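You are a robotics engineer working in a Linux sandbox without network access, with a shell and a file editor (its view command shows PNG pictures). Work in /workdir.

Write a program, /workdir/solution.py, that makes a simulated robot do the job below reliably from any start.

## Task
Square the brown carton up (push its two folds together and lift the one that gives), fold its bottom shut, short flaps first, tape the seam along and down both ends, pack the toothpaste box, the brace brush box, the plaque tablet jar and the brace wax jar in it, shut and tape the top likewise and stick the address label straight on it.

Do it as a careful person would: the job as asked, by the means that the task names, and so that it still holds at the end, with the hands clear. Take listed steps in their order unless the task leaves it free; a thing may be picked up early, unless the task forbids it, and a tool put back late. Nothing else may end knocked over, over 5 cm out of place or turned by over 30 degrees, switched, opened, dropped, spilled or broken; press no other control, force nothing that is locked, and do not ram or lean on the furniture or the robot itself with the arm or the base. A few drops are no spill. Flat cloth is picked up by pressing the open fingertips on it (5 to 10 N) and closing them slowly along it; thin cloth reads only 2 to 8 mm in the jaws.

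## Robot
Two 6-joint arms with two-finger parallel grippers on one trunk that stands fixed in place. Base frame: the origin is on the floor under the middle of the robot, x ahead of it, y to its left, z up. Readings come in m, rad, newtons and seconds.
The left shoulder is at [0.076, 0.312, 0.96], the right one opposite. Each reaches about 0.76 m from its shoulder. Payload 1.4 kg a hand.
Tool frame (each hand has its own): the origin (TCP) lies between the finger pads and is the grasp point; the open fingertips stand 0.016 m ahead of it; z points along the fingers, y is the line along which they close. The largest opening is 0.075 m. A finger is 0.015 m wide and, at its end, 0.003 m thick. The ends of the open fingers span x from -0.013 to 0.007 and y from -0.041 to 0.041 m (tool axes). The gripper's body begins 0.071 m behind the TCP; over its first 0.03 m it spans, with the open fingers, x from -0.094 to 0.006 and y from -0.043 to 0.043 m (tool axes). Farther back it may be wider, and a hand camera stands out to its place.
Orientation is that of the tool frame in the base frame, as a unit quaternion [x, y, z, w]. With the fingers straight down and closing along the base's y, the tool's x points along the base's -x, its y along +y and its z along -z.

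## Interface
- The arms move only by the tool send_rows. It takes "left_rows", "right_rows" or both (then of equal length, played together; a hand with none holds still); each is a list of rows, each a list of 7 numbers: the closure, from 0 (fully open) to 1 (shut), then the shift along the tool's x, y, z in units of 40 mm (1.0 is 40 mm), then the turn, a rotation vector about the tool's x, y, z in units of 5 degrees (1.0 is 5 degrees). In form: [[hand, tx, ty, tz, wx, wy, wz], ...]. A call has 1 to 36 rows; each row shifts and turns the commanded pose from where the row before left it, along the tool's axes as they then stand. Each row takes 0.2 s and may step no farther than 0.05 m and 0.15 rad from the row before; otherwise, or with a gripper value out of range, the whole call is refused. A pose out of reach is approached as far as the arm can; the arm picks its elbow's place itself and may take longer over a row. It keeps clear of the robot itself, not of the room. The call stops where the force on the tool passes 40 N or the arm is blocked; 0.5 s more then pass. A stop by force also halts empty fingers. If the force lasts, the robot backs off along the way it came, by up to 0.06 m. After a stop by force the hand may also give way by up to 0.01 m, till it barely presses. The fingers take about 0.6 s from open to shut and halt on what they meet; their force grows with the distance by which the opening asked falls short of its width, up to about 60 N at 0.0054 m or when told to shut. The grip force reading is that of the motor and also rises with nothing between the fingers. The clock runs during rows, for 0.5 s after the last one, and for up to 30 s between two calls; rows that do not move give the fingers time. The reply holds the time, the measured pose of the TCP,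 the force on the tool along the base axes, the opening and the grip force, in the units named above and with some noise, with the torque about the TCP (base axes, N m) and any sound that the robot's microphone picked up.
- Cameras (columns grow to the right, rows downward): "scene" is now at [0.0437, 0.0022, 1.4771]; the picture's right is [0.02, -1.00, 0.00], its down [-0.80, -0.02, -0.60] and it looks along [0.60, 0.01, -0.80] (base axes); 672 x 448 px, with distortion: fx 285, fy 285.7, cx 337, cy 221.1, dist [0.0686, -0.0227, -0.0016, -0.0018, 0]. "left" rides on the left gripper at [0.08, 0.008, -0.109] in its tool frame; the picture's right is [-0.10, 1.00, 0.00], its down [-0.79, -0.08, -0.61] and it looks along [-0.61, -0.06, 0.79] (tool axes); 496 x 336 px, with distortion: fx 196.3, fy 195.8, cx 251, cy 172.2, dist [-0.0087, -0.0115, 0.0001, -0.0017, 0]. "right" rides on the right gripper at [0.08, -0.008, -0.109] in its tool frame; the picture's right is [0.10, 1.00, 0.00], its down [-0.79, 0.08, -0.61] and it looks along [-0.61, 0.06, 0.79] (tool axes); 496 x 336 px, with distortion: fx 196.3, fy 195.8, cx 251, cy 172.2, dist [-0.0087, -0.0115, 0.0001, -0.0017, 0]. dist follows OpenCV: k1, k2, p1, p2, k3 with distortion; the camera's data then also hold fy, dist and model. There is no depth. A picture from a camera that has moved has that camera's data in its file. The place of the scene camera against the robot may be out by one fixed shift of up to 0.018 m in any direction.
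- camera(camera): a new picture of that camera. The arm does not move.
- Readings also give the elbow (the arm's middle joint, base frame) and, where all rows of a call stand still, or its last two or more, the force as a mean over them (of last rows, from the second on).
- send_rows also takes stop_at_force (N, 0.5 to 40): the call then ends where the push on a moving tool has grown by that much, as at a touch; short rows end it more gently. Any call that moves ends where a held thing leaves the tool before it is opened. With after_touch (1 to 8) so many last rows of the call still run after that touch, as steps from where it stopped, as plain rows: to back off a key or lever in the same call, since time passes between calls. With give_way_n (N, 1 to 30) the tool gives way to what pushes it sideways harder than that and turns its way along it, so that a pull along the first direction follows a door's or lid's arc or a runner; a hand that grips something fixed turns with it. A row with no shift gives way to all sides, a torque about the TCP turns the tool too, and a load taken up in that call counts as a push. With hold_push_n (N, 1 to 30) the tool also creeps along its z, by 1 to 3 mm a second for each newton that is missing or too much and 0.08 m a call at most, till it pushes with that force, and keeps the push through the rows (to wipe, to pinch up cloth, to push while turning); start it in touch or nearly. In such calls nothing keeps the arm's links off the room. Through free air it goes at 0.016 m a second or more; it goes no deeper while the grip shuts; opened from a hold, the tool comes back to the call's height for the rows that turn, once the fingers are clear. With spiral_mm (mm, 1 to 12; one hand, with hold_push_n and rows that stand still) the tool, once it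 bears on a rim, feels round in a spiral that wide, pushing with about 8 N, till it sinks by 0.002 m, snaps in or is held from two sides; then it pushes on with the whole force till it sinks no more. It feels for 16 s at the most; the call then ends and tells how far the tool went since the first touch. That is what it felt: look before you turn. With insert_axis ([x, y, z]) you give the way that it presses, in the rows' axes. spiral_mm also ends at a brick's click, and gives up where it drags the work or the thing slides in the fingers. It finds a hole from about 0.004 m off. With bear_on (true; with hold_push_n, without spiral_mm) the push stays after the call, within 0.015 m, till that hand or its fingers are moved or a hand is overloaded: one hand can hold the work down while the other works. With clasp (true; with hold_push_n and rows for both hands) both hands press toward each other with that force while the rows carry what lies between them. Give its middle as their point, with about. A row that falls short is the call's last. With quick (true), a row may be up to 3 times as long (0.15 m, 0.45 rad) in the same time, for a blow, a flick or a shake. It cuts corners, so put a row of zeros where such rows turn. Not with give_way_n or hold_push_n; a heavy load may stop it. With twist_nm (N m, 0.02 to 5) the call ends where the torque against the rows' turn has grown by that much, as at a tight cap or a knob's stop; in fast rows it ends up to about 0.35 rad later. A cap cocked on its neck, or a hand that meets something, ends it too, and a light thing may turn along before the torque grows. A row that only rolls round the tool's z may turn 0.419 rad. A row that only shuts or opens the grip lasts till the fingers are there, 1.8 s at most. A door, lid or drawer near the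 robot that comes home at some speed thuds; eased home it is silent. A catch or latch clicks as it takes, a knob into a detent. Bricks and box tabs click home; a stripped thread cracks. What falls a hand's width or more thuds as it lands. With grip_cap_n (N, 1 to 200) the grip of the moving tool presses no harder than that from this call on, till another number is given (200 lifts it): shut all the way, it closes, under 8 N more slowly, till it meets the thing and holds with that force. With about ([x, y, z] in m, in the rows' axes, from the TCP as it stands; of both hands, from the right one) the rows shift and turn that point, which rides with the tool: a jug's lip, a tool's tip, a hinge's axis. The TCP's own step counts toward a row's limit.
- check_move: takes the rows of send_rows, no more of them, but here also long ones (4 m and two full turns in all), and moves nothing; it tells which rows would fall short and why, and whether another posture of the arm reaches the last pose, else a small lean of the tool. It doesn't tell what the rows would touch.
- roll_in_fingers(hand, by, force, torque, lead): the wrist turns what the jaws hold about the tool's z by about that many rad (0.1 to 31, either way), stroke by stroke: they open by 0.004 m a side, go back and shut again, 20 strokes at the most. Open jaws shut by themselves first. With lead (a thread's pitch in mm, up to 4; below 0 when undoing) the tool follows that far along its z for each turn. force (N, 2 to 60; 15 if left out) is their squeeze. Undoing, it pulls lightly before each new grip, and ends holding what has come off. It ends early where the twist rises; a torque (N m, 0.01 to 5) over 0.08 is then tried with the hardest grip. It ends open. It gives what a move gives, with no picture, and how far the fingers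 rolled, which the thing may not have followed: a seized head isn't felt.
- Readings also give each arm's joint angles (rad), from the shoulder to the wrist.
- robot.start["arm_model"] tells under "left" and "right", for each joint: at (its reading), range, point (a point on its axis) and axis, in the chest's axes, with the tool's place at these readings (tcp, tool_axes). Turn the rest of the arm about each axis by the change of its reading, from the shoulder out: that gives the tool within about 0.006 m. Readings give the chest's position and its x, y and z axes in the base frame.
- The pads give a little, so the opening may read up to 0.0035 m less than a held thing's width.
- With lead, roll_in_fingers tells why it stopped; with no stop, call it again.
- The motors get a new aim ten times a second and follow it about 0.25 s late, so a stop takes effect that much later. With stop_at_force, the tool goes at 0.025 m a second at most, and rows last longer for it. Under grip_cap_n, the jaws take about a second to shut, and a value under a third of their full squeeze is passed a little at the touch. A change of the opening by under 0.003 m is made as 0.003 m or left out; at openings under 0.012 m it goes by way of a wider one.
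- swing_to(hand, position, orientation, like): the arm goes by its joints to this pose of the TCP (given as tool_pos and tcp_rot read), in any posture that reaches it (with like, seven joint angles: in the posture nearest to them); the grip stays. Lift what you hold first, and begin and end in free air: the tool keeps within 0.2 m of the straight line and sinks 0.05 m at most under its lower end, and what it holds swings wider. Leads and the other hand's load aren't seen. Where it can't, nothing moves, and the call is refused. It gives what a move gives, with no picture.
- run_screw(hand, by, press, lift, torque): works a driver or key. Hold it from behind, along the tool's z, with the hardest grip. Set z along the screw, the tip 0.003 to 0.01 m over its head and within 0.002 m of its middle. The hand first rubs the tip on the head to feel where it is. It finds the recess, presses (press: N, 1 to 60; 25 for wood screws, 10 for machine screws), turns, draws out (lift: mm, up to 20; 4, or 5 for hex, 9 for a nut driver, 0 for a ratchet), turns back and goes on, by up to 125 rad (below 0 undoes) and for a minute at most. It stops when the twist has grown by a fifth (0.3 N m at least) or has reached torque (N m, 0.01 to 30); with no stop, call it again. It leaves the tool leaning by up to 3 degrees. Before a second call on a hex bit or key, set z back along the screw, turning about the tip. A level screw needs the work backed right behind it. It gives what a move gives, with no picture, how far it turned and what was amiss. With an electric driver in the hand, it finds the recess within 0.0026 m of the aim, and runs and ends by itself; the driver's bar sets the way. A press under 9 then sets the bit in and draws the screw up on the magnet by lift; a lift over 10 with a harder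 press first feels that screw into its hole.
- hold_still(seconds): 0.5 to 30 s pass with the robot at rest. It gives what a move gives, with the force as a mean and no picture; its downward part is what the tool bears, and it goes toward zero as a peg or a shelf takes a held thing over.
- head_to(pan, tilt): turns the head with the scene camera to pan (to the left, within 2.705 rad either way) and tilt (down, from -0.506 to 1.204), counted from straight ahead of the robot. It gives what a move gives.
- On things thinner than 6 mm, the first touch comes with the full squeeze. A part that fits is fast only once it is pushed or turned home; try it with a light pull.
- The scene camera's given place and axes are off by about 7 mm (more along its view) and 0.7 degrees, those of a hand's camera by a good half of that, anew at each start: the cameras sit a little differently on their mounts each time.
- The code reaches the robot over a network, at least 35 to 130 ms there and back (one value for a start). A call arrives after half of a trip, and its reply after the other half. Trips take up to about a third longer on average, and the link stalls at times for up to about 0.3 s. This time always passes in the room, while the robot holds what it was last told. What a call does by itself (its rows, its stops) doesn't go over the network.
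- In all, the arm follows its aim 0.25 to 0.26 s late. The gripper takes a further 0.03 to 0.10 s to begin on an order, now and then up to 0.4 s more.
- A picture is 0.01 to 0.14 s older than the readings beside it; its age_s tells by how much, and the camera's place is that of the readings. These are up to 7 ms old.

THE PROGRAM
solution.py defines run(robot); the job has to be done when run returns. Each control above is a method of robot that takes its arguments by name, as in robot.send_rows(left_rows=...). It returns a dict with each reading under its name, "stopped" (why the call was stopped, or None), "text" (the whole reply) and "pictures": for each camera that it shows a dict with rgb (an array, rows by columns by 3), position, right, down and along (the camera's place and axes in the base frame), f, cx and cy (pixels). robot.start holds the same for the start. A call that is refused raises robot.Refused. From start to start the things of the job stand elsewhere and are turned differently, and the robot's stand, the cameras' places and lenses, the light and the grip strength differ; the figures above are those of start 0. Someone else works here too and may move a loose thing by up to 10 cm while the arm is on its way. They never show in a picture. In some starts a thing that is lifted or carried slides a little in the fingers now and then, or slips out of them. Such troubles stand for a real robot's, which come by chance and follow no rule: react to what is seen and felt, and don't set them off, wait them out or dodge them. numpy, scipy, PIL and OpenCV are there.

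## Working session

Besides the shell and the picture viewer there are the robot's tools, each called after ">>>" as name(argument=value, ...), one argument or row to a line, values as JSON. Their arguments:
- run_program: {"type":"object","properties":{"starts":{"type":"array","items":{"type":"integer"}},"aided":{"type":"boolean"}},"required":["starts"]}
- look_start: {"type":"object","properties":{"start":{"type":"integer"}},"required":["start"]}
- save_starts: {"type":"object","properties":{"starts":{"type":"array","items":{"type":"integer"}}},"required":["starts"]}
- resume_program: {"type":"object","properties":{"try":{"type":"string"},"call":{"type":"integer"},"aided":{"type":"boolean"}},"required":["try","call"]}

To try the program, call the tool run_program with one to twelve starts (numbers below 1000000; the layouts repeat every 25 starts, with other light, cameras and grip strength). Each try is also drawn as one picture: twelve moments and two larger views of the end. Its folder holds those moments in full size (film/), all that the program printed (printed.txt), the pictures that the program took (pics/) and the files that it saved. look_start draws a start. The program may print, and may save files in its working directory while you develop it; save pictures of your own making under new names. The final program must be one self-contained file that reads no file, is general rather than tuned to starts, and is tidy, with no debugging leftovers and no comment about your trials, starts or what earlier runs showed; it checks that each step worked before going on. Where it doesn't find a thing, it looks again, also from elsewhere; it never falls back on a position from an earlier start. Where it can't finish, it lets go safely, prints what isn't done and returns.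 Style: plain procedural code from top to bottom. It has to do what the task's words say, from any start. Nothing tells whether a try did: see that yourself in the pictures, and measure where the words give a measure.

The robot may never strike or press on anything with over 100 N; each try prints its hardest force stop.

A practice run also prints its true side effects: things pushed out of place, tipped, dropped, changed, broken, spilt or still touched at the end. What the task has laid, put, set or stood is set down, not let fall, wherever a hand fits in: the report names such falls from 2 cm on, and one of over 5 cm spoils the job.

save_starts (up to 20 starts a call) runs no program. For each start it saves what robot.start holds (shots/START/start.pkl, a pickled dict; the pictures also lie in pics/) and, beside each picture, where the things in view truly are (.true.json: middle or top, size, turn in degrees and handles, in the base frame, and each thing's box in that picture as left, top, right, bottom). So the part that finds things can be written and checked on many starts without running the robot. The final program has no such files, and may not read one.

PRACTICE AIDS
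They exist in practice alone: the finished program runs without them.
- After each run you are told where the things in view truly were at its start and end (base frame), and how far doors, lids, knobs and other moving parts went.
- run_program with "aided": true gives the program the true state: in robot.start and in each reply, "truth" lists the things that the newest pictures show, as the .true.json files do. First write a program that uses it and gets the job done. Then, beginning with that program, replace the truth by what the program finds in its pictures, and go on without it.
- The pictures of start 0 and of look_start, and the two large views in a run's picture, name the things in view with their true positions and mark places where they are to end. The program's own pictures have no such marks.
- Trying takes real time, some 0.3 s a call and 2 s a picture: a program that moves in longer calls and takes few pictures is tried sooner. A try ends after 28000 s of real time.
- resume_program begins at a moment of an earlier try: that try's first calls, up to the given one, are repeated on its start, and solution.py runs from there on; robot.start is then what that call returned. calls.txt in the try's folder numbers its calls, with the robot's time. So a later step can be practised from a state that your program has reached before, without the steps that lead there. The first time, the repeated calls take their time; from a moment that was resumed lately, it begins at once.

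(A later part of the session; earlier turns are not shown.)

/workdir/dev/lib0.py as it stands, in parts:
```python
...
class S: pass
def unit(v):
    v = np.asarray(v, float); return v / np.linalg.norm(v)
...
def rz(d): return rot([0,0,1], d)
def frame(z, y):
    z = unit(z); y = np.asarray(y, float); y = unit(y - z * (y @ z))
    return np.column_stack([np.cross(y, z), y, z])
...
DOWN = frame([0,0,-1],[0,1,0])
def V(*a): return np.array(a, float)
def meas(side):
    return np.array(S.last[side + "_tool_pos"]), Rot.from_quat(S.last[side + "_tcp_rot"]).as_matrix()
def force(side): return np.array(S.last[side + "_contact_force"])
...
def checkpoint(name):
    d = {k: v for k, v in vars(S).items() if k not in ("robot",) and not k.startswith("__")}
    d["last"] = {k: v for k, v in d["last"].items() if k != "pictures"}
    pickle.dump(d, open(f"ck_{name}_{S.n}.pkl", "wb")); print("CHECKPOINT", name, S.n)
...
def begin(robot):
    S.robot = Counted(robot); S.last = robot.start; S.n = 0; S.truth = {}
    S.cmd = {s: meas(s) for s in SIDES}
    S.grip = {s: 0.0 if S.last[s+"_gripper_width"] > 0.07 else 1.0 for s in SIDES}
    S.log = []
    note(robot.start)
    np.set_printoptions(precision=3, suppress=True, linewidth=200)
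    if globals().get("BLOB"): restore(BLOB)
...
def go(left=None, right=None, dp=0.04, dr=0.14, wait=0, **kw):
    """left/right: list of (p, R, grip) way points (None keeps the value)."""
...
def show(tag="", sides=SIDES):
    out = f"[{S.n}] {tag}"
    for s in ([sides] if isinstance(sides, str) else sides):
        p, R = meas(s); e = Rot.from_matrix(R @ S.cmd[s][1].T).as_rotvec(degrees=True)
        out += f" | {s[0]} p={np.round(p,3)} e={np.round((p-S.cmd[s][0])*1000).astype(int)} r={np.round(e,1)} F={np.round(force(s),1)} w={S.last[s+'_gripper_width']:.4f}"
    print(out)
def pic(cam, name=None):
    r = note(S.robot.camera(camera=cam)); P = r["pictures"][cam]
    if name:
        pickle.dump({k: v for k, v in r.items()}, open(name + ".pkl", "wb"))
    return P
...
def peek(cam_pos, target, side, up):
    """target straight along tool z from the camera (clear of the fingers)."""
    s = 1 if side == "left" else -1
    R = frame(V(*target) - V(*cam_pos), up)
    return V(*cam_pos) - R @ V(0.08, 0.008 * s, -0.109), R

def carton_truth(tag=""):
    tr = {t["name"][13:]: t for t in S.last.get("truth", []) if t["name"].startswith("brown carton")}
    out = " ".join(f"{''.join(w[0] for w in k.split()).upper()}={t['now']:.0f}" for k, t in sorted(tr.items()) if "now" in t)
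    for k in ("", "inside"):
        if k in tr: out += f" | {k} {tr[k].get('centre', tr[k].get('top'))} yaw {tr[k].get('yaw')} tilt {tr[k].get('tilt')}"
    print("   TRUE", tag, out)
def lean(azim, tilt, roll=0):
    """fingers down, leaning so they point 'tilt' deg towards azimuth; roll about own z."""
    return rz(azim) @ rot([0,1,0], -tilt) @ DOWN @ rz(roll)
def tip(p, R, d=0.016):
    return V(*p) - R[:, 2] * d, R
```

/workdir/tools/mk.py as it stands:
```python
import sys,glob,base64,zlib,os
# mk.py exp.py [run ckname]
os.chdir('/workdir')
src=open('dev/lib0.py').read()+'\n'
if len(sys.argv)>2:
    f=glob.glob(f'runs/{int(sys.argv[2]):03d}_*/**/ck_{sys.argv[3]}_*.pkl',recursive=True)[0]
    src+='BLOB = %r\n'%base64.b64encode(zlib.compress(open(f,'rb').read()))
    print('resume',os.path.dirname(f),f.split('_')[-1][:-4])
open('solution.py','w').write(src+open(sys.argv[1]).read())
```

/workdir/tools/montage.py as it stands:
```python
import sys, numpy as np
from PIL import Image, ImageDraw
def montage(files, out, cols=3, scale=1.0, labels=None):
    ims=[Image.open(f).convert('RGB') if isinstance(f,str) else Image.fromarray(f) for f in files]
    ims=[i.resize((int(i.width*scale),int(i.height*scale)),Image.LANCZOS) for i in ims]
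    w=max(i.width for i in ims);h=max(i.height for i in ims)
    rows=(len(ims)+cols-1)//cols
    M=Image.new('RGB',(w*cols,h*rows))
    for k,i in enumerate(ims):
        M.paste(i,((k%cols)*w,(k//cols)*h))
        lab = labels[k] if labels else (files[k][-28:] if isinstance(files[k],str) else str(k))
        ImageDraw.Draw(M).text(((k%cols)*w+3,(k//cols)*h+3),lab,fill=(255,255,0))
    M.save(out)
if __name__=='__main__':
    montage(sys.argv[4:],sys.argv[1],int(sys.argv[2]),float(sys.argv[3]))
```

>>> run_program(
  starts=[1],
  aided=true,
)

```text
start 1: the program ran to its end; ended at 11 s after 11 calls; force stops 0; side effects: none; picture: runs/007_start1/film.png
truly, at the start (base frame, m): brown carton middle [0.454, 0.01, 0.742], turned -90.0 degrees; toothpaste box middle [0.559, 0.249, 0.759], turned -91.0 degrees; brown carton inside top [0.409, 0.01, 0.813], turned -90.0 degrees; brace brush box middle [0.476, 0.251, 0.755], turned -91.0 degrees; plaque tablet jar middle [0.382, 0.292, 0.764], turned -91.0 degrees; brace wax jar middle [0.381, 0.214, 0.76], turned -91.0 degrees; address label middle [0.452, -0.475, 0.815], turned -99.0 degrees; folded teal t-shirt middle [0.444, 0.482, 0.792], turned -90.0 degrees; folded teal t-shirt middle [0.445, 0.483, 0.771], turned -89.0 degrees; label feeder middle [0.483, -0.479, 0.777], turned -99.0 degrees; folded teal t-shirt middle [0.449, 0.476, 0.75], turned -91.0 degrees; red tape gun middle [0.463, -0.299, 0.769], turned 2.0 degrees; brown carton back bottom flap middle [0.368, -0.13, 0.751], turned to 0.0 degrees (shut 90.0, open 0.0); white goods tray middle [0.461, 0.251, 0.745], turned -91.0 degrees; brown carton back wall middle [0.454, -0.13, 0.751], turned to 178.0 degrees (shut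 90.0, open 0.0)
truly, at the end (base frame, m): brown carton middle [0.431, 0.022, 0.742], turned -88.0 degrees; toothpaste box middle [0.559, 0.249, 0.759], turned -91.0 degrees; brown carton inside top [0.386, 0.02, 0.813], turned -88.0 degrees; brace brush box middle [0.476, 0.251, 0.755], turned -91.0 degrees; plaque tablet jar middle [0.382, 0.292, 0.764], turned -91.0 degrees; brace wax jar middle [0.381, 0.214, 0.76], turned -91.0 degrees; address label middle [0.452, -0.475, 0.815], turned -99.0 degrees; brown carton back bottom flap middle [0.349, -0.121, 0.751], turned to 0.0 degrees (shut 90.0, open 0.0); brown carton back wall middle [0.436, -0.118, 0.751], turned to 178.0 degrees (shut 90.0, open 0.0); brown carton left wall middle [0.43, 0.052, 0.748], turned to 2.0 degrees (shut 90.0, open 0.0); brown carton left bottom flap middle [0.347, 0.049, 0.748], turned to 0.0 degrees (shut 90.0, open 0.0); brown carton front bottom flap middle [0.344, 0.019, 0.742], turned to 0.0 degrees (shut 90.0, open 0.0); brown carton left top flap middle [0.512, 0.055, 0.748], turned to 0.0 degrees (shut 90.0, open 0.0); brown carton back top flap middle [0.522, -0.115, 0.751], turned to 0.0 degrees (shut 90.0, open 0.0); brown carton front top flap middle [0.517, 0.025, 0.742], turned to 0.0 degrees (shut 90.0, open 0.0); white goods tray middle [0.461, 0.251, 0.745], turned -91.0 degrees
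truly, parts that move: brown carton back bottom flap turns from 90 (shut) to 0 (open) degrees: 0 at the start, 0 to 0 on the way, 0 at the end; brown carton back wall turns from 90 (shut) to 0 (open) degrees: 178 at the start, 178 to 178 on the way, 178 at the end; brown carton left wall turns from 90 (shut) to 0 (open) degrees: 2 at the start, 2 to 2 on the way, 2 at the end; brown carton left bottom flap turns from 90 (shut) to 0 (open) degrees: 0 at the start, 0 to 0 on the way, 0 at the end; brown carton left top flap turns from 90 (shut) to 0 (open) degrees: 0 at the start, 0 to 0 on the way, 0 at the end; brown carton back top flap turns from 90 (shut) to 0 (open) degrees: 0 at the start, 0 to 0 on the way, 0 at the end; brown carton front bottom flap turns from 90 (shut) to 0 (open) degrees: 0 at the start, 0 to 0 on the way, 0 at the end; brown carton front top flap turns from 90 (shut) to 0 (open) degrees: 0 at the start, 0 to 0 on the way, 0 at the end
[0] start | l p=[0.24  0.485 1.006] e=[0 0 0] r=[0. 0. 0.] F=[ 0.8 -0.1  0.3] w=0.0749 | r p=[ 0.278 -0.436  1.005] e=[0 0 0] r=[0. 0. 0.] F=[-0.4 -1.   0.4] w=0.0749
[2] h0.02 | l p=[0.451 0.073 0.778] e=[1 0 3] r=[-0.3 -0.1  0.1] F=[-0.4  0.9  1. ] w=0.0000 | r p=[ 0.449 -0.162  0.777] e=[1 0 2] r=[ 0.3 -0.4 -0.1] F=[-0.2  0.1  1.6] w=0.0000
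[3] h0.01 | l p=[0.45  0.071 0.771] e=[ 1 -1  6] r=[-0.3 -0.2 -0.2] F=[-1.8 -0.5  2.8] w=0.0000 | r p=[ 0.45  -0.161  0.772] e=[1 1 6] r=[ 0.3 -0.4 -0.1] F=[-1.8 -0.2  5.3] w=0.0000
[4] h0.0 | l p=[0.451 0.072 0.769] e=[ 1 -1 14] r=[-0.3 -0.3 -0.2] F=[-3.2  2.   6.4] w=0.0000 | r p=[ 0.45  -0.161  0.771] e=[ 1  1 16] r=[ 0.3 -0.4 -0.1] F=[-5.  -1.6 11.8] w=0.0000
[5] h-0.01 | l p=[0.451 0.072 0.768] e=[ 2 -1 23] r=[-0.3 -0.3 -0.2] F=[-3.6  1.2 11.3] w=0.0000 | r p=[ 0.45  -0.161  0.77 ] e=[ 1  1 25] r=[ 0.4 -0.5 -0.1] F=[-5.3 -2.3 14.2] w=0.0000
   TRUE  BBF=0 BTF=0 BW=178 FBF=0 FTF=0 LBF=0 LTF=0 LW=2 |  [0.454, 0.01, 0.742] yaw -90.0 tilt 0 | inside [0.409, 0.01, 0.813] yaw -90.0 tilt None
[8] drag | l p=[0.429 0.077 0.771] e=[ 40 -15  26] r=[-3.3 -8.3  0.5] F=[ 3.4 -0.2  6.2] w=0.0000 | r p=[ 0.437 -0.147  0.773] e=[48 -5 28] r=[ -1.  -10.6  -2.3] F=[ 3.5 -2.   6.7] w=0.0000
   TRUE  BBF=0 BTF=0 BW=178 FBF=0 FTF=0 LBF=0 LTF=0 LW=2 |  [0.442, 0.017, 0.742] yaw -88.0 tilt 0 | inside [0.397, 0.015, 0.813] yaw -88.0 tilt None
[10] up | l p=[0.389 0.094 0.832] e=[ 0  1 -3] r=[ 0.5  0.2 -0. ] F=[ 0.  -0.3  0.3] w=0.0000 | r p=[ 0.388 -0.145  0.833] e=[-1 -3 -2] r=[-0.6 -0.1 -0.1] F=[-0.9 -0.3 -0.1] w=0.0000
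   TRUE  BBF=0 BTF=0 BW=178 FBF=0 FTF=0 LBF=0 LTF=0 LW=2 |  [0.431, 0.022, 0.742] yaw -88.0 tilt 0 | inside [0.386, 0.02, 0.813] yaw -88.0 tilt None
CHECKPOINT a 11
```

```bash
cd /workdir; python3 tools/last.py -c 2 -s 1.5 --crop 150,0,550,300; ls runs/007*/
```

```text
/workdir/runs/007_start1 4
calls.txt
ck_a_11.pkl
film
film.png
pics
printed.txt
solution.py
```

View /workdir/tmp/m.png

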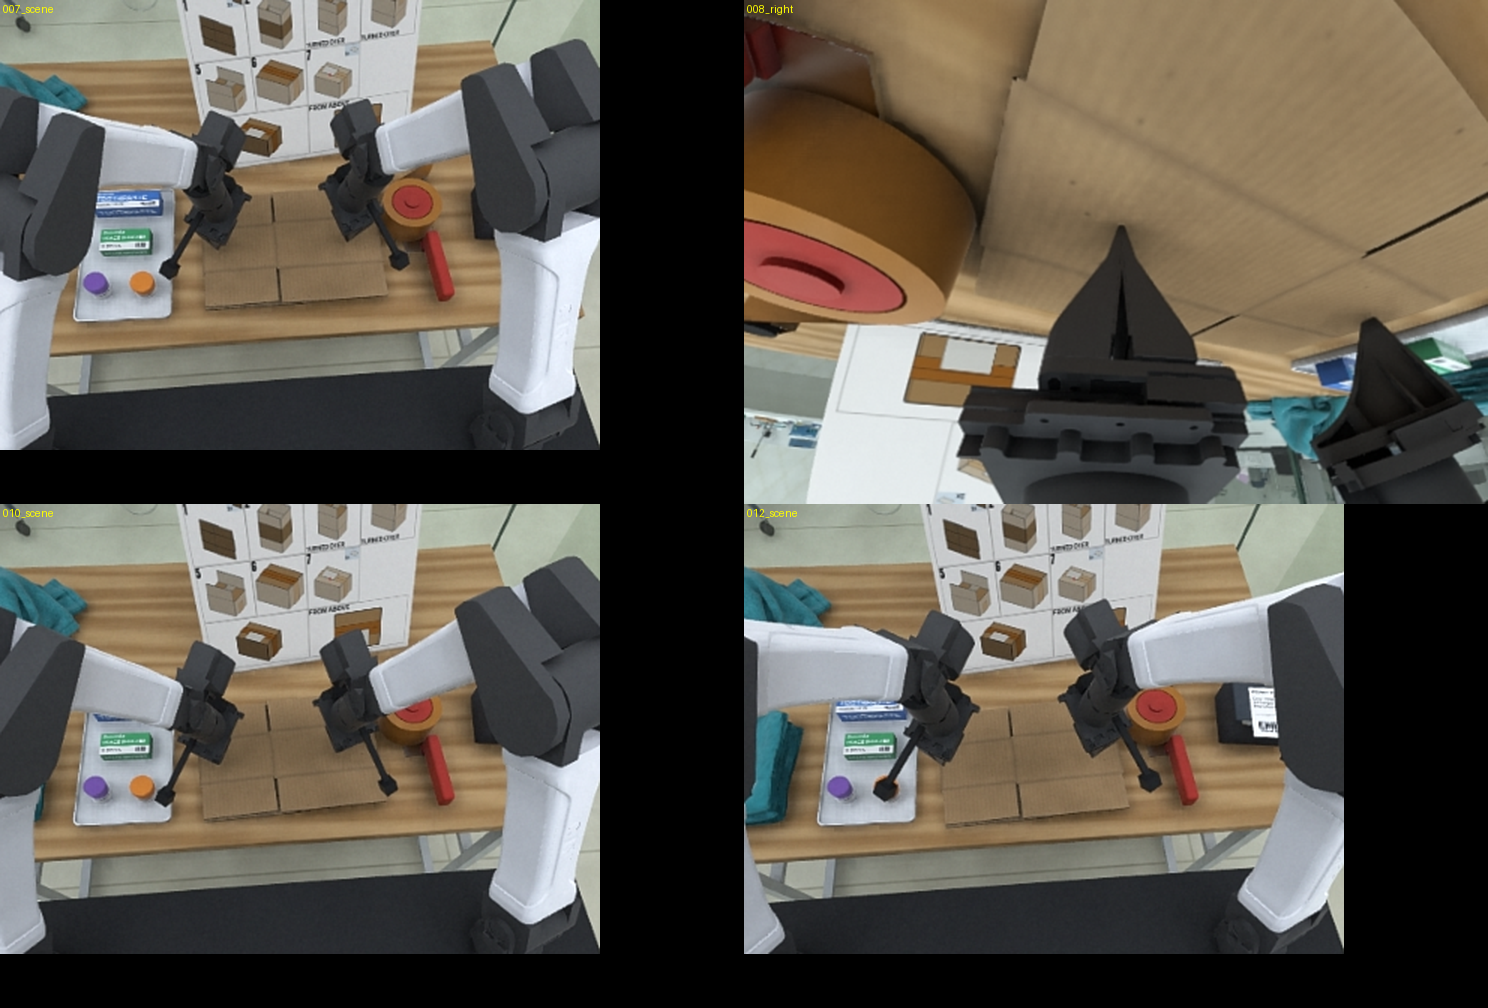

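```bash
cd /workdir; cat > dev/e1.py <<'E'
def run(robot):
    begin(robot); show("start")
    c = V(0.431,0.022,0.74)
    RL = lean(-30,20); RR = lean(20,20)
    a = c+V(0,0.06,0); b = c+V(0,-0.17,0); h=0.007
    go(left=tip(a+V(0,0,h),RL), right=tip(b+V(0,0,h),RR),dp=0.02); show(f"h{h}")
    d = V(-0.06,0.02,0)
    go(left=tip(a+d+V(0,0,h),RL), right=tip(b+d+V(0,0,h),RR),dp=0.01); show("drag")
    go(left=tip(a+d+V(0,0,0.08),RL), right=tip(b+d+V(0,0,0.08),RR),dp=0.02)
    pic("scene"); carton_truth()
    checkpoint("a")
    t = S.truth["brown carton"]; c = V(*t["centre"]); c[2]=0.74; G = rz(t["yaw"]+90)
    W = lambda *v: c + G @ V(*v)
    RL = G@lean(-70,30); RR = G@lean(60,30)
    go(left=tip(W(0,0.115,0.05),RL), right=tip(W(0,-0.258,0.05),RR))
    go(left=tip(W(0,0.115,-0.008),RL), right=tip(W(0,-0.258,0.0),RR),dp=0.02); show("down"); pic("right"); pic("left")
    for th,push in [(0,0.02),(8,0.025),(20,0.025),(45,0.02),(70,0.02),(90,0.02),(110,0.02)]:
        a=np.radians(th)
        p = W(0,-0.1-0.14*np.cos(a),0.14*np.sin(a)); dirn = unit(W(0,0.1,0)-p)
        go(right=tip(p+dirn*push+V(0,0,0.0),RR),dp=0.01,wait=1); show(f"th{th}"); pic("scene"); carton_truth()
    go(right=tip(p+V(0,-0.1,0.06),RR),dp=0.01,wait=1); show(f"off"); pic("scene"); carton_truth()
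E
python3 tools/mk.py dev/e1.py 7 a
```

```text
resume runs/007_start1 11
```

>>> resume_program(
  try="runs/007_start1",
  call=11,
  aided=true,
)

```text
start 1: the program ran to its end; ended at 37 s after 24 calls; force stops 0; side effects: none; picture: runs/008_start1/film.png
truly, at the start (base frame, m): brown carton middle [0.454, 0.01, 0.742], turned -90.0 degrees; toothpaste box middle [0.559, 0.249, 0.759], turned -91.0 degrees; brown carton inside top [0.409, 0.01, 0.813], turned -90.0 degrees; brace brush box middle [0.476, 0.251, 0.755], turned -91.0 degrees; plaque tablet jar middle [0.382, 0.292, 0.764], turned -91.0 degrees; brace wax jar middle [0.381, 0.214, 0.76], turned -91.0 degrees; address label middle [0.452, -0.475, 0.815], turned -99.0 degrees; folded teal t-shirt middle [0.444, 0.482, 0.792], turned -90.0 degrees; folded teal t-shirt middle [0.445, 0.483, 0.771], turned -89.0 degrees; label feeder middle [0.483, -0.479, 0.777], turned -99.0 degrees; folded teal t-shirt middle [0.449, 0.476, 0.75], turned -91.0 degrees; red tape gun middle [0.463, -0.299, 0.769], turned 2.0 degrees; brown carton back bottom flap middle [0.368, -0.13, 0.751], turned to 0.0 degrees (shut 90.0, open 0.0); white goods tray middle [0.461, 0.251, 0.745], turned -91.0 degrees; brown carton back wall middle [0.454, -0.13, 0.751], turned to 178.0 degrees (shut 90.0, open 0.0)
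truly, at the end (base frame, m): brown carton middle [0.391, 0.074, 0.742], turned -97.0 degrees; toothpaste box middle [0.564, 0.287, 0.759], turned -97.0 degrees; brown carton inside top [0.347, 0.08, 0.813], turned -97.0 degrees; brace brush box middle [0.482, 0.297, 0.755], turned -97.0 degrees; plaque tablet jar middle [0.392, 0.348, 0.764], turned -97.0 degrees; brace wax jar middle [0.383, 0.27, 0.76], turned -97.0 degrees; address label middle [0.452, -0.475, 0.815], turned -99.0 degrees; brown carton left wall middle [0.395, 0.106, 0.759], turned to 10.9 degrees (shut 90.0, open 0.0); brown carton left top flap middle [0.477, 0.095, 0.759], turned to -0.0 degrees (shut 90.0, open 0.0); white goods tray middle [0.467, 0.299, 0.745], turned -97.0 degrees; brown carton left bottom flap middle [0.313, 0.116, 0.759], turned to 0.0 degrees (shut 90.0, open 0.0); brown carton front top flap middle [0.477, 0.064, 0.742], turned to 0.4 degrees (shut 90.0, open 0.0); brown carton front bottom flap middle [0.306, 0.085, 0.742], turned to 0.2 degrees (shut 90.0, open 0.0); brown carton back wall middle [0.374, -0.062, 0.772], turned to 169.1 degrees (shut 90.0, open 0.0); brown carton back top flap middle [0.46, -0.073, 0.772], turned to -0.0 degrees (shut 90.0, open 0.0); brown carton right wall middle [0.37, -0.094, 0.755], turned to 10.9 degrees (shut 90.0, open 0.0)
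truly, parts that move: brown carton back bottom flap turns from 90 (shut) to 0 (open) degrees: 0 at the start, 0 to 0 on the way, 0 at the end; brown carton back wall turns from 90 (shut) to 0 (open) degrees: 178 at the start, 169.1 to 178 on the way, 169.1 at the end; brown carton left wall turns from 90 (shut) to 0 (open) degrees: 2 at the start, 2 to 10.9 on the way, 10.9 at the end; brown carton left bottom flap turns from 90 (shut) to 0 (open) degrees: 0 at the start, 0 to 0 on the way, 0 at the end; brown carton left top flap turns from 90 (shut) to 0 (open) degrees: 0 at the start, 0 to 0 on the way, -0 at the end; brown carton back top flap turns from 90 (shut) to 0 (open) degrees: 0 at the start, 0 to 0 on the way, -0 at the end; brown carton front bottom flap turns from 90 (shut) to 0 (open) degrees: 0 at the start, 0 to 0.2 on the way, 0.2 at the end; brown carton front top flap turns from 90 (shut) to 0 (open) degrees: 0 at the start, 0 to 0.4 on the way, 0.4 at the end
=2 RBF=-0 RTF=-0 RW=2 |  [0.399, 0.049, 0.742] yaw -86.0 tilt 0 | inside [0.354, 0.045, 0.814] yaw -86.0 tilt None
[22] th8 | l p=[0.405 0.156 0.763] e=[17 -3 17] r=[-1.2 -3.6  0.4] F=[-0.4  1.3  7.2] w=0.0000 | r p=[ 0.408 -0.198  0.765] e=[ -3 -15  -7] r=[-3.1  0.7 -1.6] F=[ 0.7 -4.  -1.3] w=0.0000
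   TRUE  BW=178 LBF=0 LTF=0 LW=2 RBF=-0 RTF=-0 RW=2 |  [0.396, 0.049, 0.743] yaw -87.0 tilt 1 | inside [0.351, 0.048, 0.815] yaw -87.0 tilt None
[24] th20 | l p=[0.406 0.157 0.763] e=[17 -2 17] r=[-1.  -3.8  0.5] F=[-1.4  2.5  8.5] w=0.0000 | r p=[ 0.408 -0.196  0.791] e=[ -3 -19  -8] r=[-3.7  0.7 -1.9] F=[ 1.  -4.1 -1.6] w=0.0000
   TRUE  BW=178 LBF=0 LTF=0 LW=2 RBF=-0 RTF=-0 RW=2 |  [0.396, 0.05, 0.751] yaw -87.0 tilt 5 | inside [0.351, 0.054, 0.822] yaw -87.0 tilt None
[26] th45 | l p=[0.411 0.163 0.763] e=[22  4 17] r=[ 0.3 -4.8  1.4] F=[-0.5  3.3  9.3] w=0.0000 | r p=[ 0.407 -0.179  0.839] e=[ -2 -29  -8] r=[-5.7  0.6 -3.1] F=[-0.1 -6.2  0. ] w=0.0000
   TRUE  BW=178 FTF=0 LBF=0 LTF=0 LW=2 RBF=-0 RTF=-0 RW=2 |  [0.397, 0.059, 0.764] yaw -88.0 tilt 13 | inside [0.352, 0.074, 0.834] yaw -88.0 tilt None
[28] th70 | l p=[0.416 0.173 0.763] e=[27 14 17] r=[ 2.3 -5.6  2.5] F=[-0.6  6.  11. ] w=0.0000 | r p=[ 0.401 -0.156  0.864] e=[ -4 -56 -12] r=[-11.3   1.6  -5.5] F=[ -0.1 -11.3   3.6] w=0.0000
   TRUE  BW=178 FTF=0 LBF=0 LTF=0 LW=2 RBF=-0 RTF=-0 RW=2 |  [0.4, 0.072, 0.771] yaw -90.0 tilt 17 | inside [0.355, 0.093, 0.84] yaw -90.0 tilt None
[30] th90 | l p=[0.419 0.184 0.762] e=[30 25 17] r=[ 4.7 -6.1  4.1] F=[-0.5  8.1 10.7] w=0.0000 | r p=[ 0.398 -0.136  0.872] e=[ -5 -82 -10] r=[-16.5   1.6  -7.3] F=[ -1.1 -14.4   4.8] w=0.0000
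   TRUE  BW=178 FTF=0 LBF=0 LTF=0 LW=2 RBF=-0 RTF=-0 RW=2 |  [0.402, 0.087, 0.774] yaw -91.0 tilt 19 | inside [0.357, 0.111, 0.842] yaw -91.0 tilt None
[32] th110 | l p=[0.422 0.202 0.762] e=[33 43 16] r=[ 8.7 -6.8  6.2] F=[-0.5 11.3 11.1] w=0.0000 | r p=[ 0.388 -0.116  0.856] e=[ -11 -109  -16] r=[-22.3   3.2  -8.2] F=[ -2.2 -18.1   4.6] w=0.0000
   TRUE  BTF=0 BW=178 FTF=0 LBF=0 LTF=0 LW=2 RBF=-0 RTF=-0 RW=2 |  [0.401, 0.107, 0.769] yaw -94.0 tilt 16 | inside [0.358, 0.129, 0.838] yaw -94.0 tilt None
[34] off | l p=[0.419 0.185 0.762] e=[30 26 17] r=[ 5.2 -6.3  3.7] F=[ 0.   6.9 10.3] w=0.0000 | r p=[ 0.399 -0.123  0.943] e=[-1 -1 -3] r=[-0.3  0.2 -0.4] F=[ 0.3 -0.5 -0.5] w=0.0000
   TRUE  BTF=-0 BW=169 FBF=0 FTF=0 LBF=0 LTF=-0 LW=11 RW=11 |  [0.391, 0.074, 0.742] yaw -97.0 tilt 0 | inside [0.347, 0.08, 0.813] yaw -97.0 tilt None
```

```bash
cd /workdir; python3 tools/last.py -a 5 -c 4 -s 1.2 --crop 180,20,520,260
```

```text
/workdir/runs/008_start1 7
```

View /workdir/tmp/m.png

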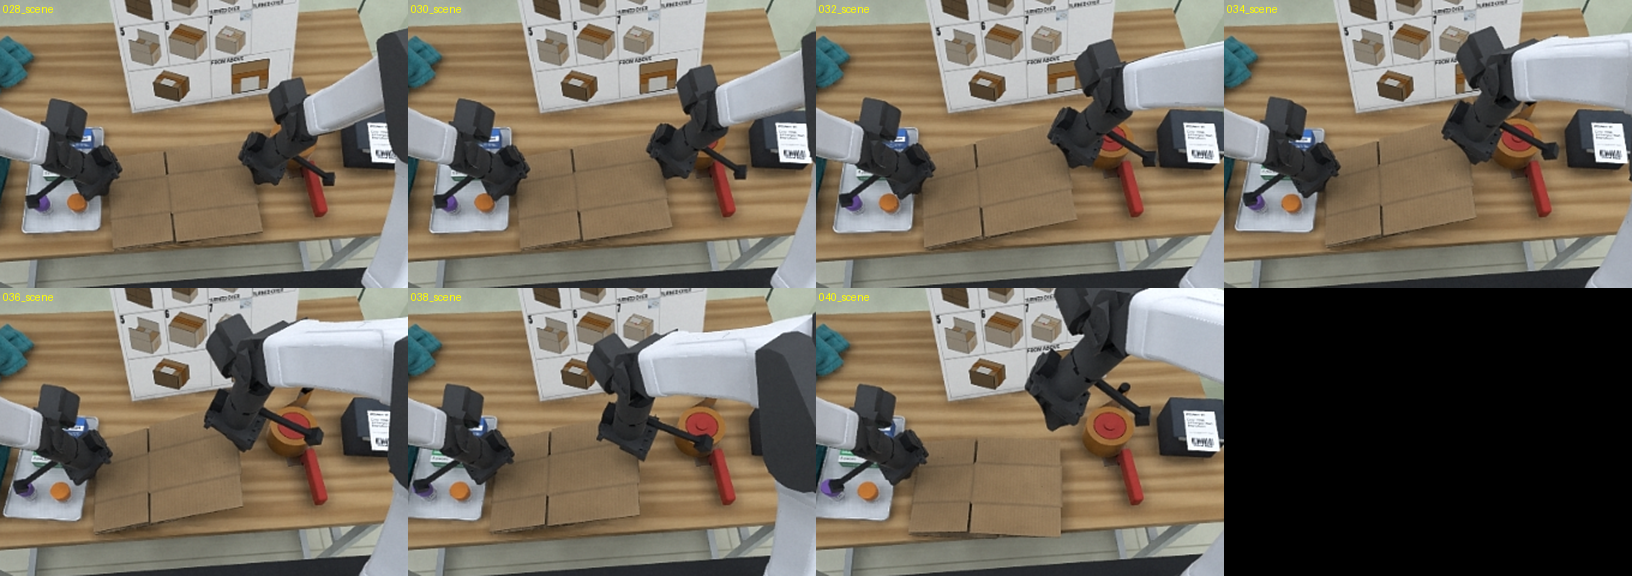

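```bash
cd /workdir; head -12 runs/008*/printed.txt | cut -c1-250; python3 tools/last.py -a 2 -b 5 -c 3 -s 1.2 --crop 180,20,520,260
```

```text
[11] start | l p=[0.389 0.094 0.832] e=[ 0  1 -3] r=[ 0.5  0.2 -0. ] F=[-0.4 -0.2 -1.3] w=0.0000 | r p=[ 0.388 -0.145  0.832] e=[ 0 -3 -3] r=[-0.6 -0.1 -0.1] F=[ 0.3  0.6 -0.3] w=0.0000
[12] h0.007 | l p=[0.426 0.084 0.77 ] e=[0 0 8] r=[-0.1 -0.3 -0. ] F=[-2.5  1.9  2.7] w=0.0000 | r p=[ 0.427 -0.148  0.772] e=[ 1  1 10] r=[ 0.3 -0.9 -0.1] F=[-2.4 -0.2  5.1] w=0.0000
[13] drag | l p=[0.383 0.097 0.771] e=[17 -8  9] r=[-1.6 -3.2 -0. ] F=[ 0.2 -1.4  2.5] w=0.0000 | r p=[ 0.388 -0.126  0.773] e=[23  4 11] r=[ 0.9 -4.8 -0.6] F=[ 2.8 -0.1  3.6] w=0.0000
   TRUE  BBF=0 BTF=0 BW=178 FBF=0 FTF=0 LBF=0 LTF=0 LW=2 |  [0.4, 0.037, 0.742] yaw -86.0 tilt 0 | inside [0.355, 0.034, 0.813] yaw -86.0 tilt None
CHECKPOINT a 15
[17] down | l p=[0.393 0.157 0.762] e=[ 4 -2 16] r=[-1.1 -0.7 -0.1] F=[-4.4  3.1 15. ] w=0.0000 | r p=[ 0.415 -0.227  0.759] e=[1 0 5] r=[ 0.3 -0.4 -0.2] F=[-1.1 -1.2  6.7] w=0.0000
[20] th0 | l p=[0.404 0.156 0.763] e=[15 -3 17] r=[-1.3 -3.1  0.3] F=[-0.7  0.9  5.9] w=0.0000 | r p=[ 0.417 -0.199  0.76 ] e=[  5 -10   6] r=[-2.4 -1.4 -1.3] F=[-2.1 -3.4  8.1] w=0.0000
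   TRUE  BW=178 LBF=0 LTF=0 LW=2 RBF=-0 RTF=-0 RW=2 |  [0.399, 0.049, 0.742] yaw -86.0 tilt 0 | inside [0.354, 0.045, 0.814] yaw -86.0 tilt None
[22] th8 | l p=[0.405 0.156 0.763] e=[17 -3 17] r=[-1.2 -3.6  0.4] F=[-0.4  1.3  7.2] w=0.0000 | r p=[ 0.408 -0.198  0.765] e=[ -3 -15  -7] r=[-3.1  0.7 -1.6] F=[ 0.7 -4.  -1.3] w=0.0000
   TRUE  BW=178 LBF=0 LTF=0 LW=2 RBF=-0 RTF=-0 RW=2 |  [0.396, 0.049, 0.743] yaw -87.0 tilt 1 | inside [0.351, 0.048, 0.815] yaw -87.0 tilt None
[24] th20 | l p=[0.406 0.157 0.763] e=[17 -2 17] r=[-1.  -3.8  0.5] F=[-1.4  2.5  8.5] w=0.0000 | r p=[ 0.408 -0.196  0.791] e=[ -3 -19  -8] r=[-3.7  0.7 -1.9] F=[ 1.  -4.1 -1.6] w=0.0000
   TRUE  BW=178 LBF=0 LTF=0 LW=2 RBF=-0 RTF=-0 RW=2 |  [0.396, 0.05, 0.751] yaw -87.0 tilt 5 | inside [0.351, 0.054, 0.822] yaw -87.0 tilt None
/workdir/runs/008_start1 3
```

View /workdir/tmp/m.png

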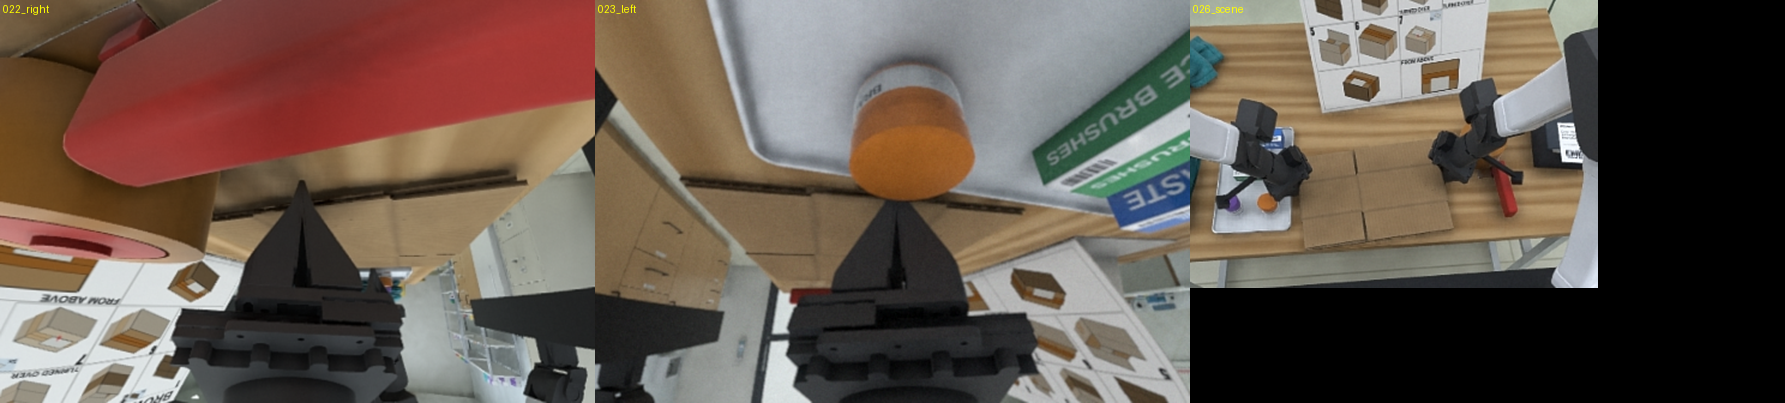

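```bash
cd /workdir; cat > dev/e1.py <<'E'
def run(robot):
    begin(robot)
    # side view of right hand
    P=V(0.36,-0.05,0.9)
    go(right=(P,DOWN,1),left=(V(0.36,0.25,0.95),None,1))
    p,R=peek(P+V(0.0,0.22,0.08),P+V(0.0,0,0.0),"left",[1,0,0]); R=frame([0.35,-1,-0.3],[1,0,0]); p=P+V(-0.04,0.2,0.1)-R@V(0.08,0.008,-0.109)
    go(left=(p,R,0)); show("v"); pic("left","v1")
    go(right=(P,rz(-90)@DOWN,1)); pic("left","v2")
    go(right=(P,rz(-90)@DOWN,0),wait=3); pic("left","v3")
    go(left=(V(0.3,0.35,1.0),DOWN,1), right=(P,DOWN,1))
    T=V(0.40,-0.02,0.74)
    T=V(0.33,-0.39,0.74)
    for az,t,roll in [(0,0,0),(0,15,0),(0,30,0),(0,-15,0),(0,0,-90),(0,30,-90),(0,45,-90),(0,55,-90)]:
        R=lean(az,t,roll)
        go(right=tip(T+V(0,0,0.12),R))
        go(right=tip(T+V(0,0,0.03),R))
        go(right=tip(T+V(0,0,-0.006),R),dp=0.012)
        p,Q=meas("right"); print(az,t,roll,"tip",p+Q[:,2]*0.016-T,force("right"))
        go(right=tip(T+V(0,0,0.12),R))
E
python3 tools/mk.py dev/e1.py
```

```text
(no output)
```

>>> run_program(
  starts=[1],
)

```text
start 1: the program ran to its end; ended at 58 s after 40 calls; force stops 2, the hardest at 60 N; side effects: none; picture: runs/009_start1/film.png
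truly, at the start (base frame, m): brown carton middle [0.454, 0.01, 0.742], turned -90.0 degrees; toothpaste box middle [0.559, 0.249, 0.759], turned -91.0 degrees; brown carton inside top [0.409, 0.01, 0.813], turned -90.0 degrees; brace brush box middle [0.476, 0.251, 0.755], turned -91.0 degrees; plaque tablet jar middle [0.382, 0.292, 0.764], turned -91.0 degrees; brace wax jar middle [0.381, 0.214, 0.76], turned -91.0 degrees; address label middle [0.452, -0.475, 0.815], turned -99.0 degrees; folded teal t-shirt middle [0.444, 0.482, 0.792], turned -90.0 degrees; folded teal t-shirt middle [0.445, 0.483, 0.771], turned -89.0 degrees; label feeder middle [0.483, -0.479, 0.777], turned -99.0 degrees; folded teal t-shirt middle [0.449, 0.476, 0.75], turned -91.0 degrees; red tape gun middle [0.463, -0.299, 0.769], turned 2.0 degrees; brown carton back bottom flap middle [0.368, -0.13, 0.751], turned to 0.0 degrees (shut 90.0, open 0.0); white goods tray middle [0.461, 0.251, 0.745], turned -91.0 degrees; brown carton back wall middle [0.454, -0.13, 0.751], turned to 178.0 degrees (shut 90.0, open 0.0)
truly, at the end (base frame, m): toothpaste box middle [0.559, 0.249, 0.759], turned -91.0 degrees; brown carton inside top [0.409, 0.01, 0.813], turned -90.0 degrees; brace brush box middle [0.476, 0.251, 0.755], turned -91.0 degrees; plaque tablet jar middle [0.382, 0.292, 0.764], turned -91.0 degrees; brace wax jar middle [0.381, 0.214, 0.76], turned -91.0 degrees; address label middle [0.452, -0.475, 0.815], turned -99.0 degrees; label feeder middle [0.483, -0.479, 0.777], turned -99.0 degrees; red tape gun middle [0.463, -0.299, 0.769], turned 2.0 degrees; brown carton back bottom flap middle [0.368, -0.13, 0.751], turned to 0.0 degrees (shut 90.0, open 0.0); folded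 teal t-shirt middle [0.444, 0.482, 0.792], turned -90.0 degrees; folded teal t-shirt middle [0.445, 0.483, 0.771], turned -89.0 degrees; brown carton back wall middle [0.454, -0.13, 0.751], turned to 178.0 degrees (shut 90.0, open 0.0); folded teal t-shirt middle [0.449, 0.476, 0.75], turned -91.0 degrees; white goods tray middle [0.461, 0.251, 0.745], turned -91.0 degrees; brown carton back top flap middle [0.54, -0.13, 0.751], turned to 0.0 degrees (shut 90.0, open 0.0); brown carton left bottom flap middle [0.371, 0.04, 0.748], turned to 0.0 degrees (shut 90.0, open 0.0)
truly, parts that move: brown carton back bottom flap turns from 90 (shut) to 0 (open) degrees: 0 at the start, 0 to 0 on the way, 0 at the end; brown carton back wall turns from 90 (shut) to 0 (open) degrees: 178 at the start, 178 to 178 on the way, 178 at the end; brown carton front bottom flap turns from 90 (shut) to 0 (open) degrees: 0 at the start, 0 to 0 on the way, 0 at the end; brown carton left bottom flap turns from 90 (shut) to 0 (open) degrees: 0 at the start, 0 to 0 on the way, 0 at the end; brown carton left wall turns from 90 (shut) to 0 (open) degrees: 2 at the start, 2 to 2 on the way, 2 at the end; brown carton back top flap turns from 90 (shut) to 0 (open) degrees: 0 at the start, 0 to 0 on the way, 0 at the end; brown carton front top flap turns from 90 (shut) to 0 (open) degrees: 0 at the start, 0 to 0 on the way, 0 at the end; brown carton left top flap turns from 90 (shut) to 0 (open) degrees: 0 at the start, 0 to 0 on the way, 0 at the end
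[0 0 1] r=[ 0.3 -0.1  0. ] F=[-1.  -1.2 -0.1] w=0.0000
   TXT: right hand out of reach, approached as far as the arm can: row 12 (row 12: joint 6 at its end (1 is at the shoulder); short by 0.001 m and 0.105 rad)
   TXT: right hand out of reach, approached as far as the arm can: row 1 (row 1: joint 6 at its end (1 is at the shoulder); short by 0.008 m and 0.087 rad)
0 0 0 tip [ 0.002  0.01  -0.001] [-1.4 -1.  12.8]
0 15 0 tip [0.001 0.01  0.003] [-7.4  0.1 26.9]
STOPPED stopped in row 4 (right hand): the force on the tool passed its limit at 60 N (the readings are from after the stop); the commanded pose is now the measured one
   TXT: stops so far: 1, the hardest at 60 N / stopped in row 4 (right hand): the force on the tool passed its limit at 60 N (the readings are from after the stop); the commanded pose is now the measured one
0 30 0 tip [-0.002  0.012  0.009] [-1.8  0.8  5. ]
0 -15 0 tip [ 0.004 -0.001  0.02 ] [-4.5  2.4 14.8]
0 0 -90 tip [ 0.003 -0.001  0.002] [-1.6  2.   8.9]
STOPPED stopped in row 4 (right hand): the force on the tool passed its limit at 45 N (the readings are from after the stop); the commanded pose is now the measured one
   TXT: stops so far: 2, the hardest at 60 N / stopped in row 4 (right hand): the force on the tool passed its limit at 45 N (the readings are from after the stop); the commanded pose is now the measured one
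0 30 -90 tip [ 0.002 -0.001  0.009] [-0.2  0.9  0.5]
   TXT: right hand out of reach, approached as far as the arm can: row 3 (row 3: joint 3 at its end (1 is at the shoulder); short by 0.03 m and 0.0 rad) / stops so far: 2, the hardest at 60 N
   TXT: right hand out of reach, approached as far as the arm can: row 2 (row 2: joint 3 at its end (1 is at the shoulder); short by 0.011 m and 0.0 rad) / stops so far: 2, the hardest at 60 N
0 45 -90 tip [ 0.002 -0.002  0.047] [-0.2 -0.3  0.1]
   TXT: right hand out of reach, approached as far as the arm can: row 1 (row 1: joint 3 at its end (1 is at the shoulder); short by 0.028 m and 0.0 rad) / stops so far: 2, the hardest at 60 N
   TXT: right hand out of reach, approached as far as the arm can: row 1 (row 1: joint 3 at its end (1 is at the shoulder); short by 0.01 m and 0.0 rad) / stops so far: 2, the hardest at 60 N
0 55 -90 tip [ 0.004 -0.     0.117] [-0.6 -0.3  1.5]
   TXT: right hand out of reach, approached as far as the arm can: row 1 (row 1: joint 3 at its end (1 is at the shoulder); short by 0.005 m and 0.052 rad) / stops so far: 2, the hardest at 60 N
```

```bash
cd /workdir; python3 tools/last.py -c 3 -s 1.3 
```

```text
/workdir/runs/009_start1 3
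```

View /workdir/tmp/m.png

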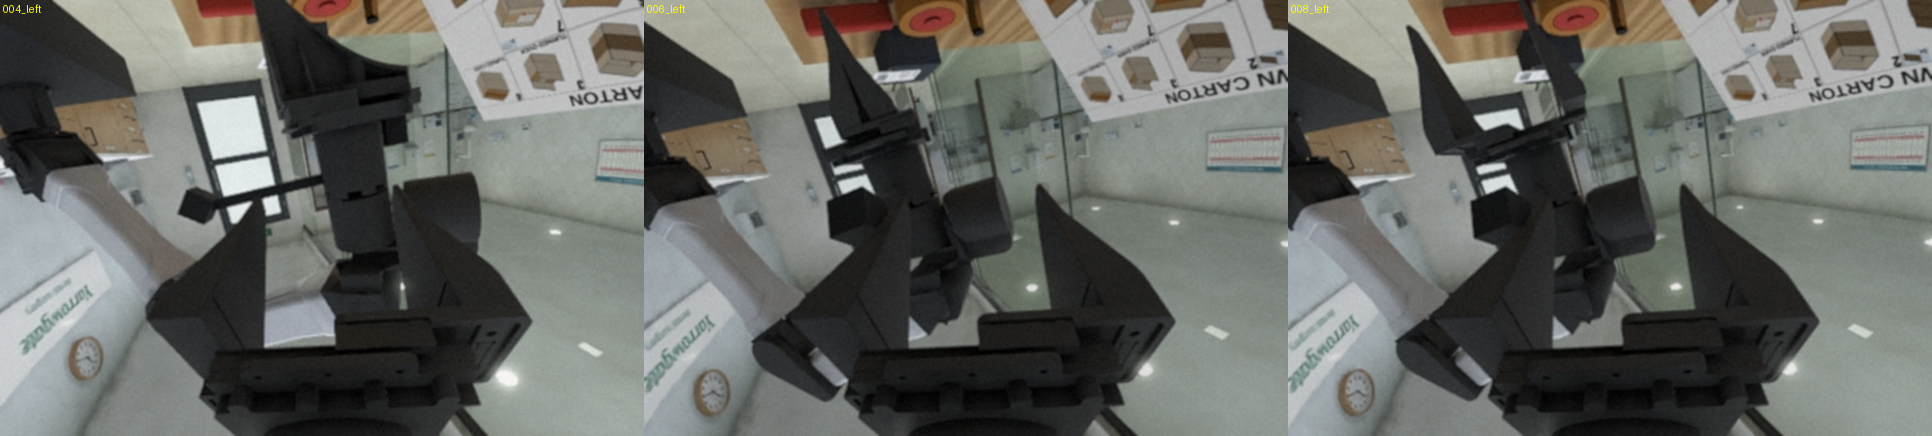

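```bash
cd /workdir
cat > dev/e1.py <<'E'
def run(robot):
    begin(robot)
    t = S.truth["brown carton"]; c = V(*t["centre"]); c[2]=0.74; G = rz(t["yaw"]+90)
    W = lambda *v: c + G @ V(*v)
    RL = G@lean(-90,25,-90); RR = G@lean(60,30)
    go(left=tip(W(0,0.111,0.03),RL), right=tip(W(0,-0.258,0.03),RR))
    go(left=tip(W(0,0.111,-0.015),RL), right=tip(W(0,-0.258,0.008),RR),dp=0.005); show("down"); pic("left"); pic("scene")
    for push,z in [(0.03,0.008),(0.06,0.01),(0.09,0.012),(0.12,0.02)]:
        go(right=tip(W(0,-0.24+push,z),RR),dp=0.005,wait=1); show(f"p{push}"); pic("scene"); carton_truth(); pic("left")
    go(right=tip(W(0,-0.24,0.05),RR),dp=0.01,wait=1); show(f"off"); pic("scene"); carton_truth()
E
python3 - <<'E'
import sys; sys.path.insert(0,'dev')
from lib0 import *; from kin import *
np.set_printoptions(precision=3,suppress=True)
for roll in (90,-90):
    R=lean(-90,25,roll);print(roll,R[:,0],ik('left',V(0.4,0.15,0.76),R))
E
python3 tools/mk.py dev/e1.py 8 a
```

```text
90 [ 1.  0. -0.] (array([0.197, 0.5  , 2.36 , 0.19 , 1.141, 2.059]), np.float64(0.2658168067015524))
-90 [-1. -0. -0.] (array([0.205, 0.744, 1.806, 0.497, 1.144, 0.225]), np.float64(1.0778913821323361e-05))
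resume runs/008_start1 15
```

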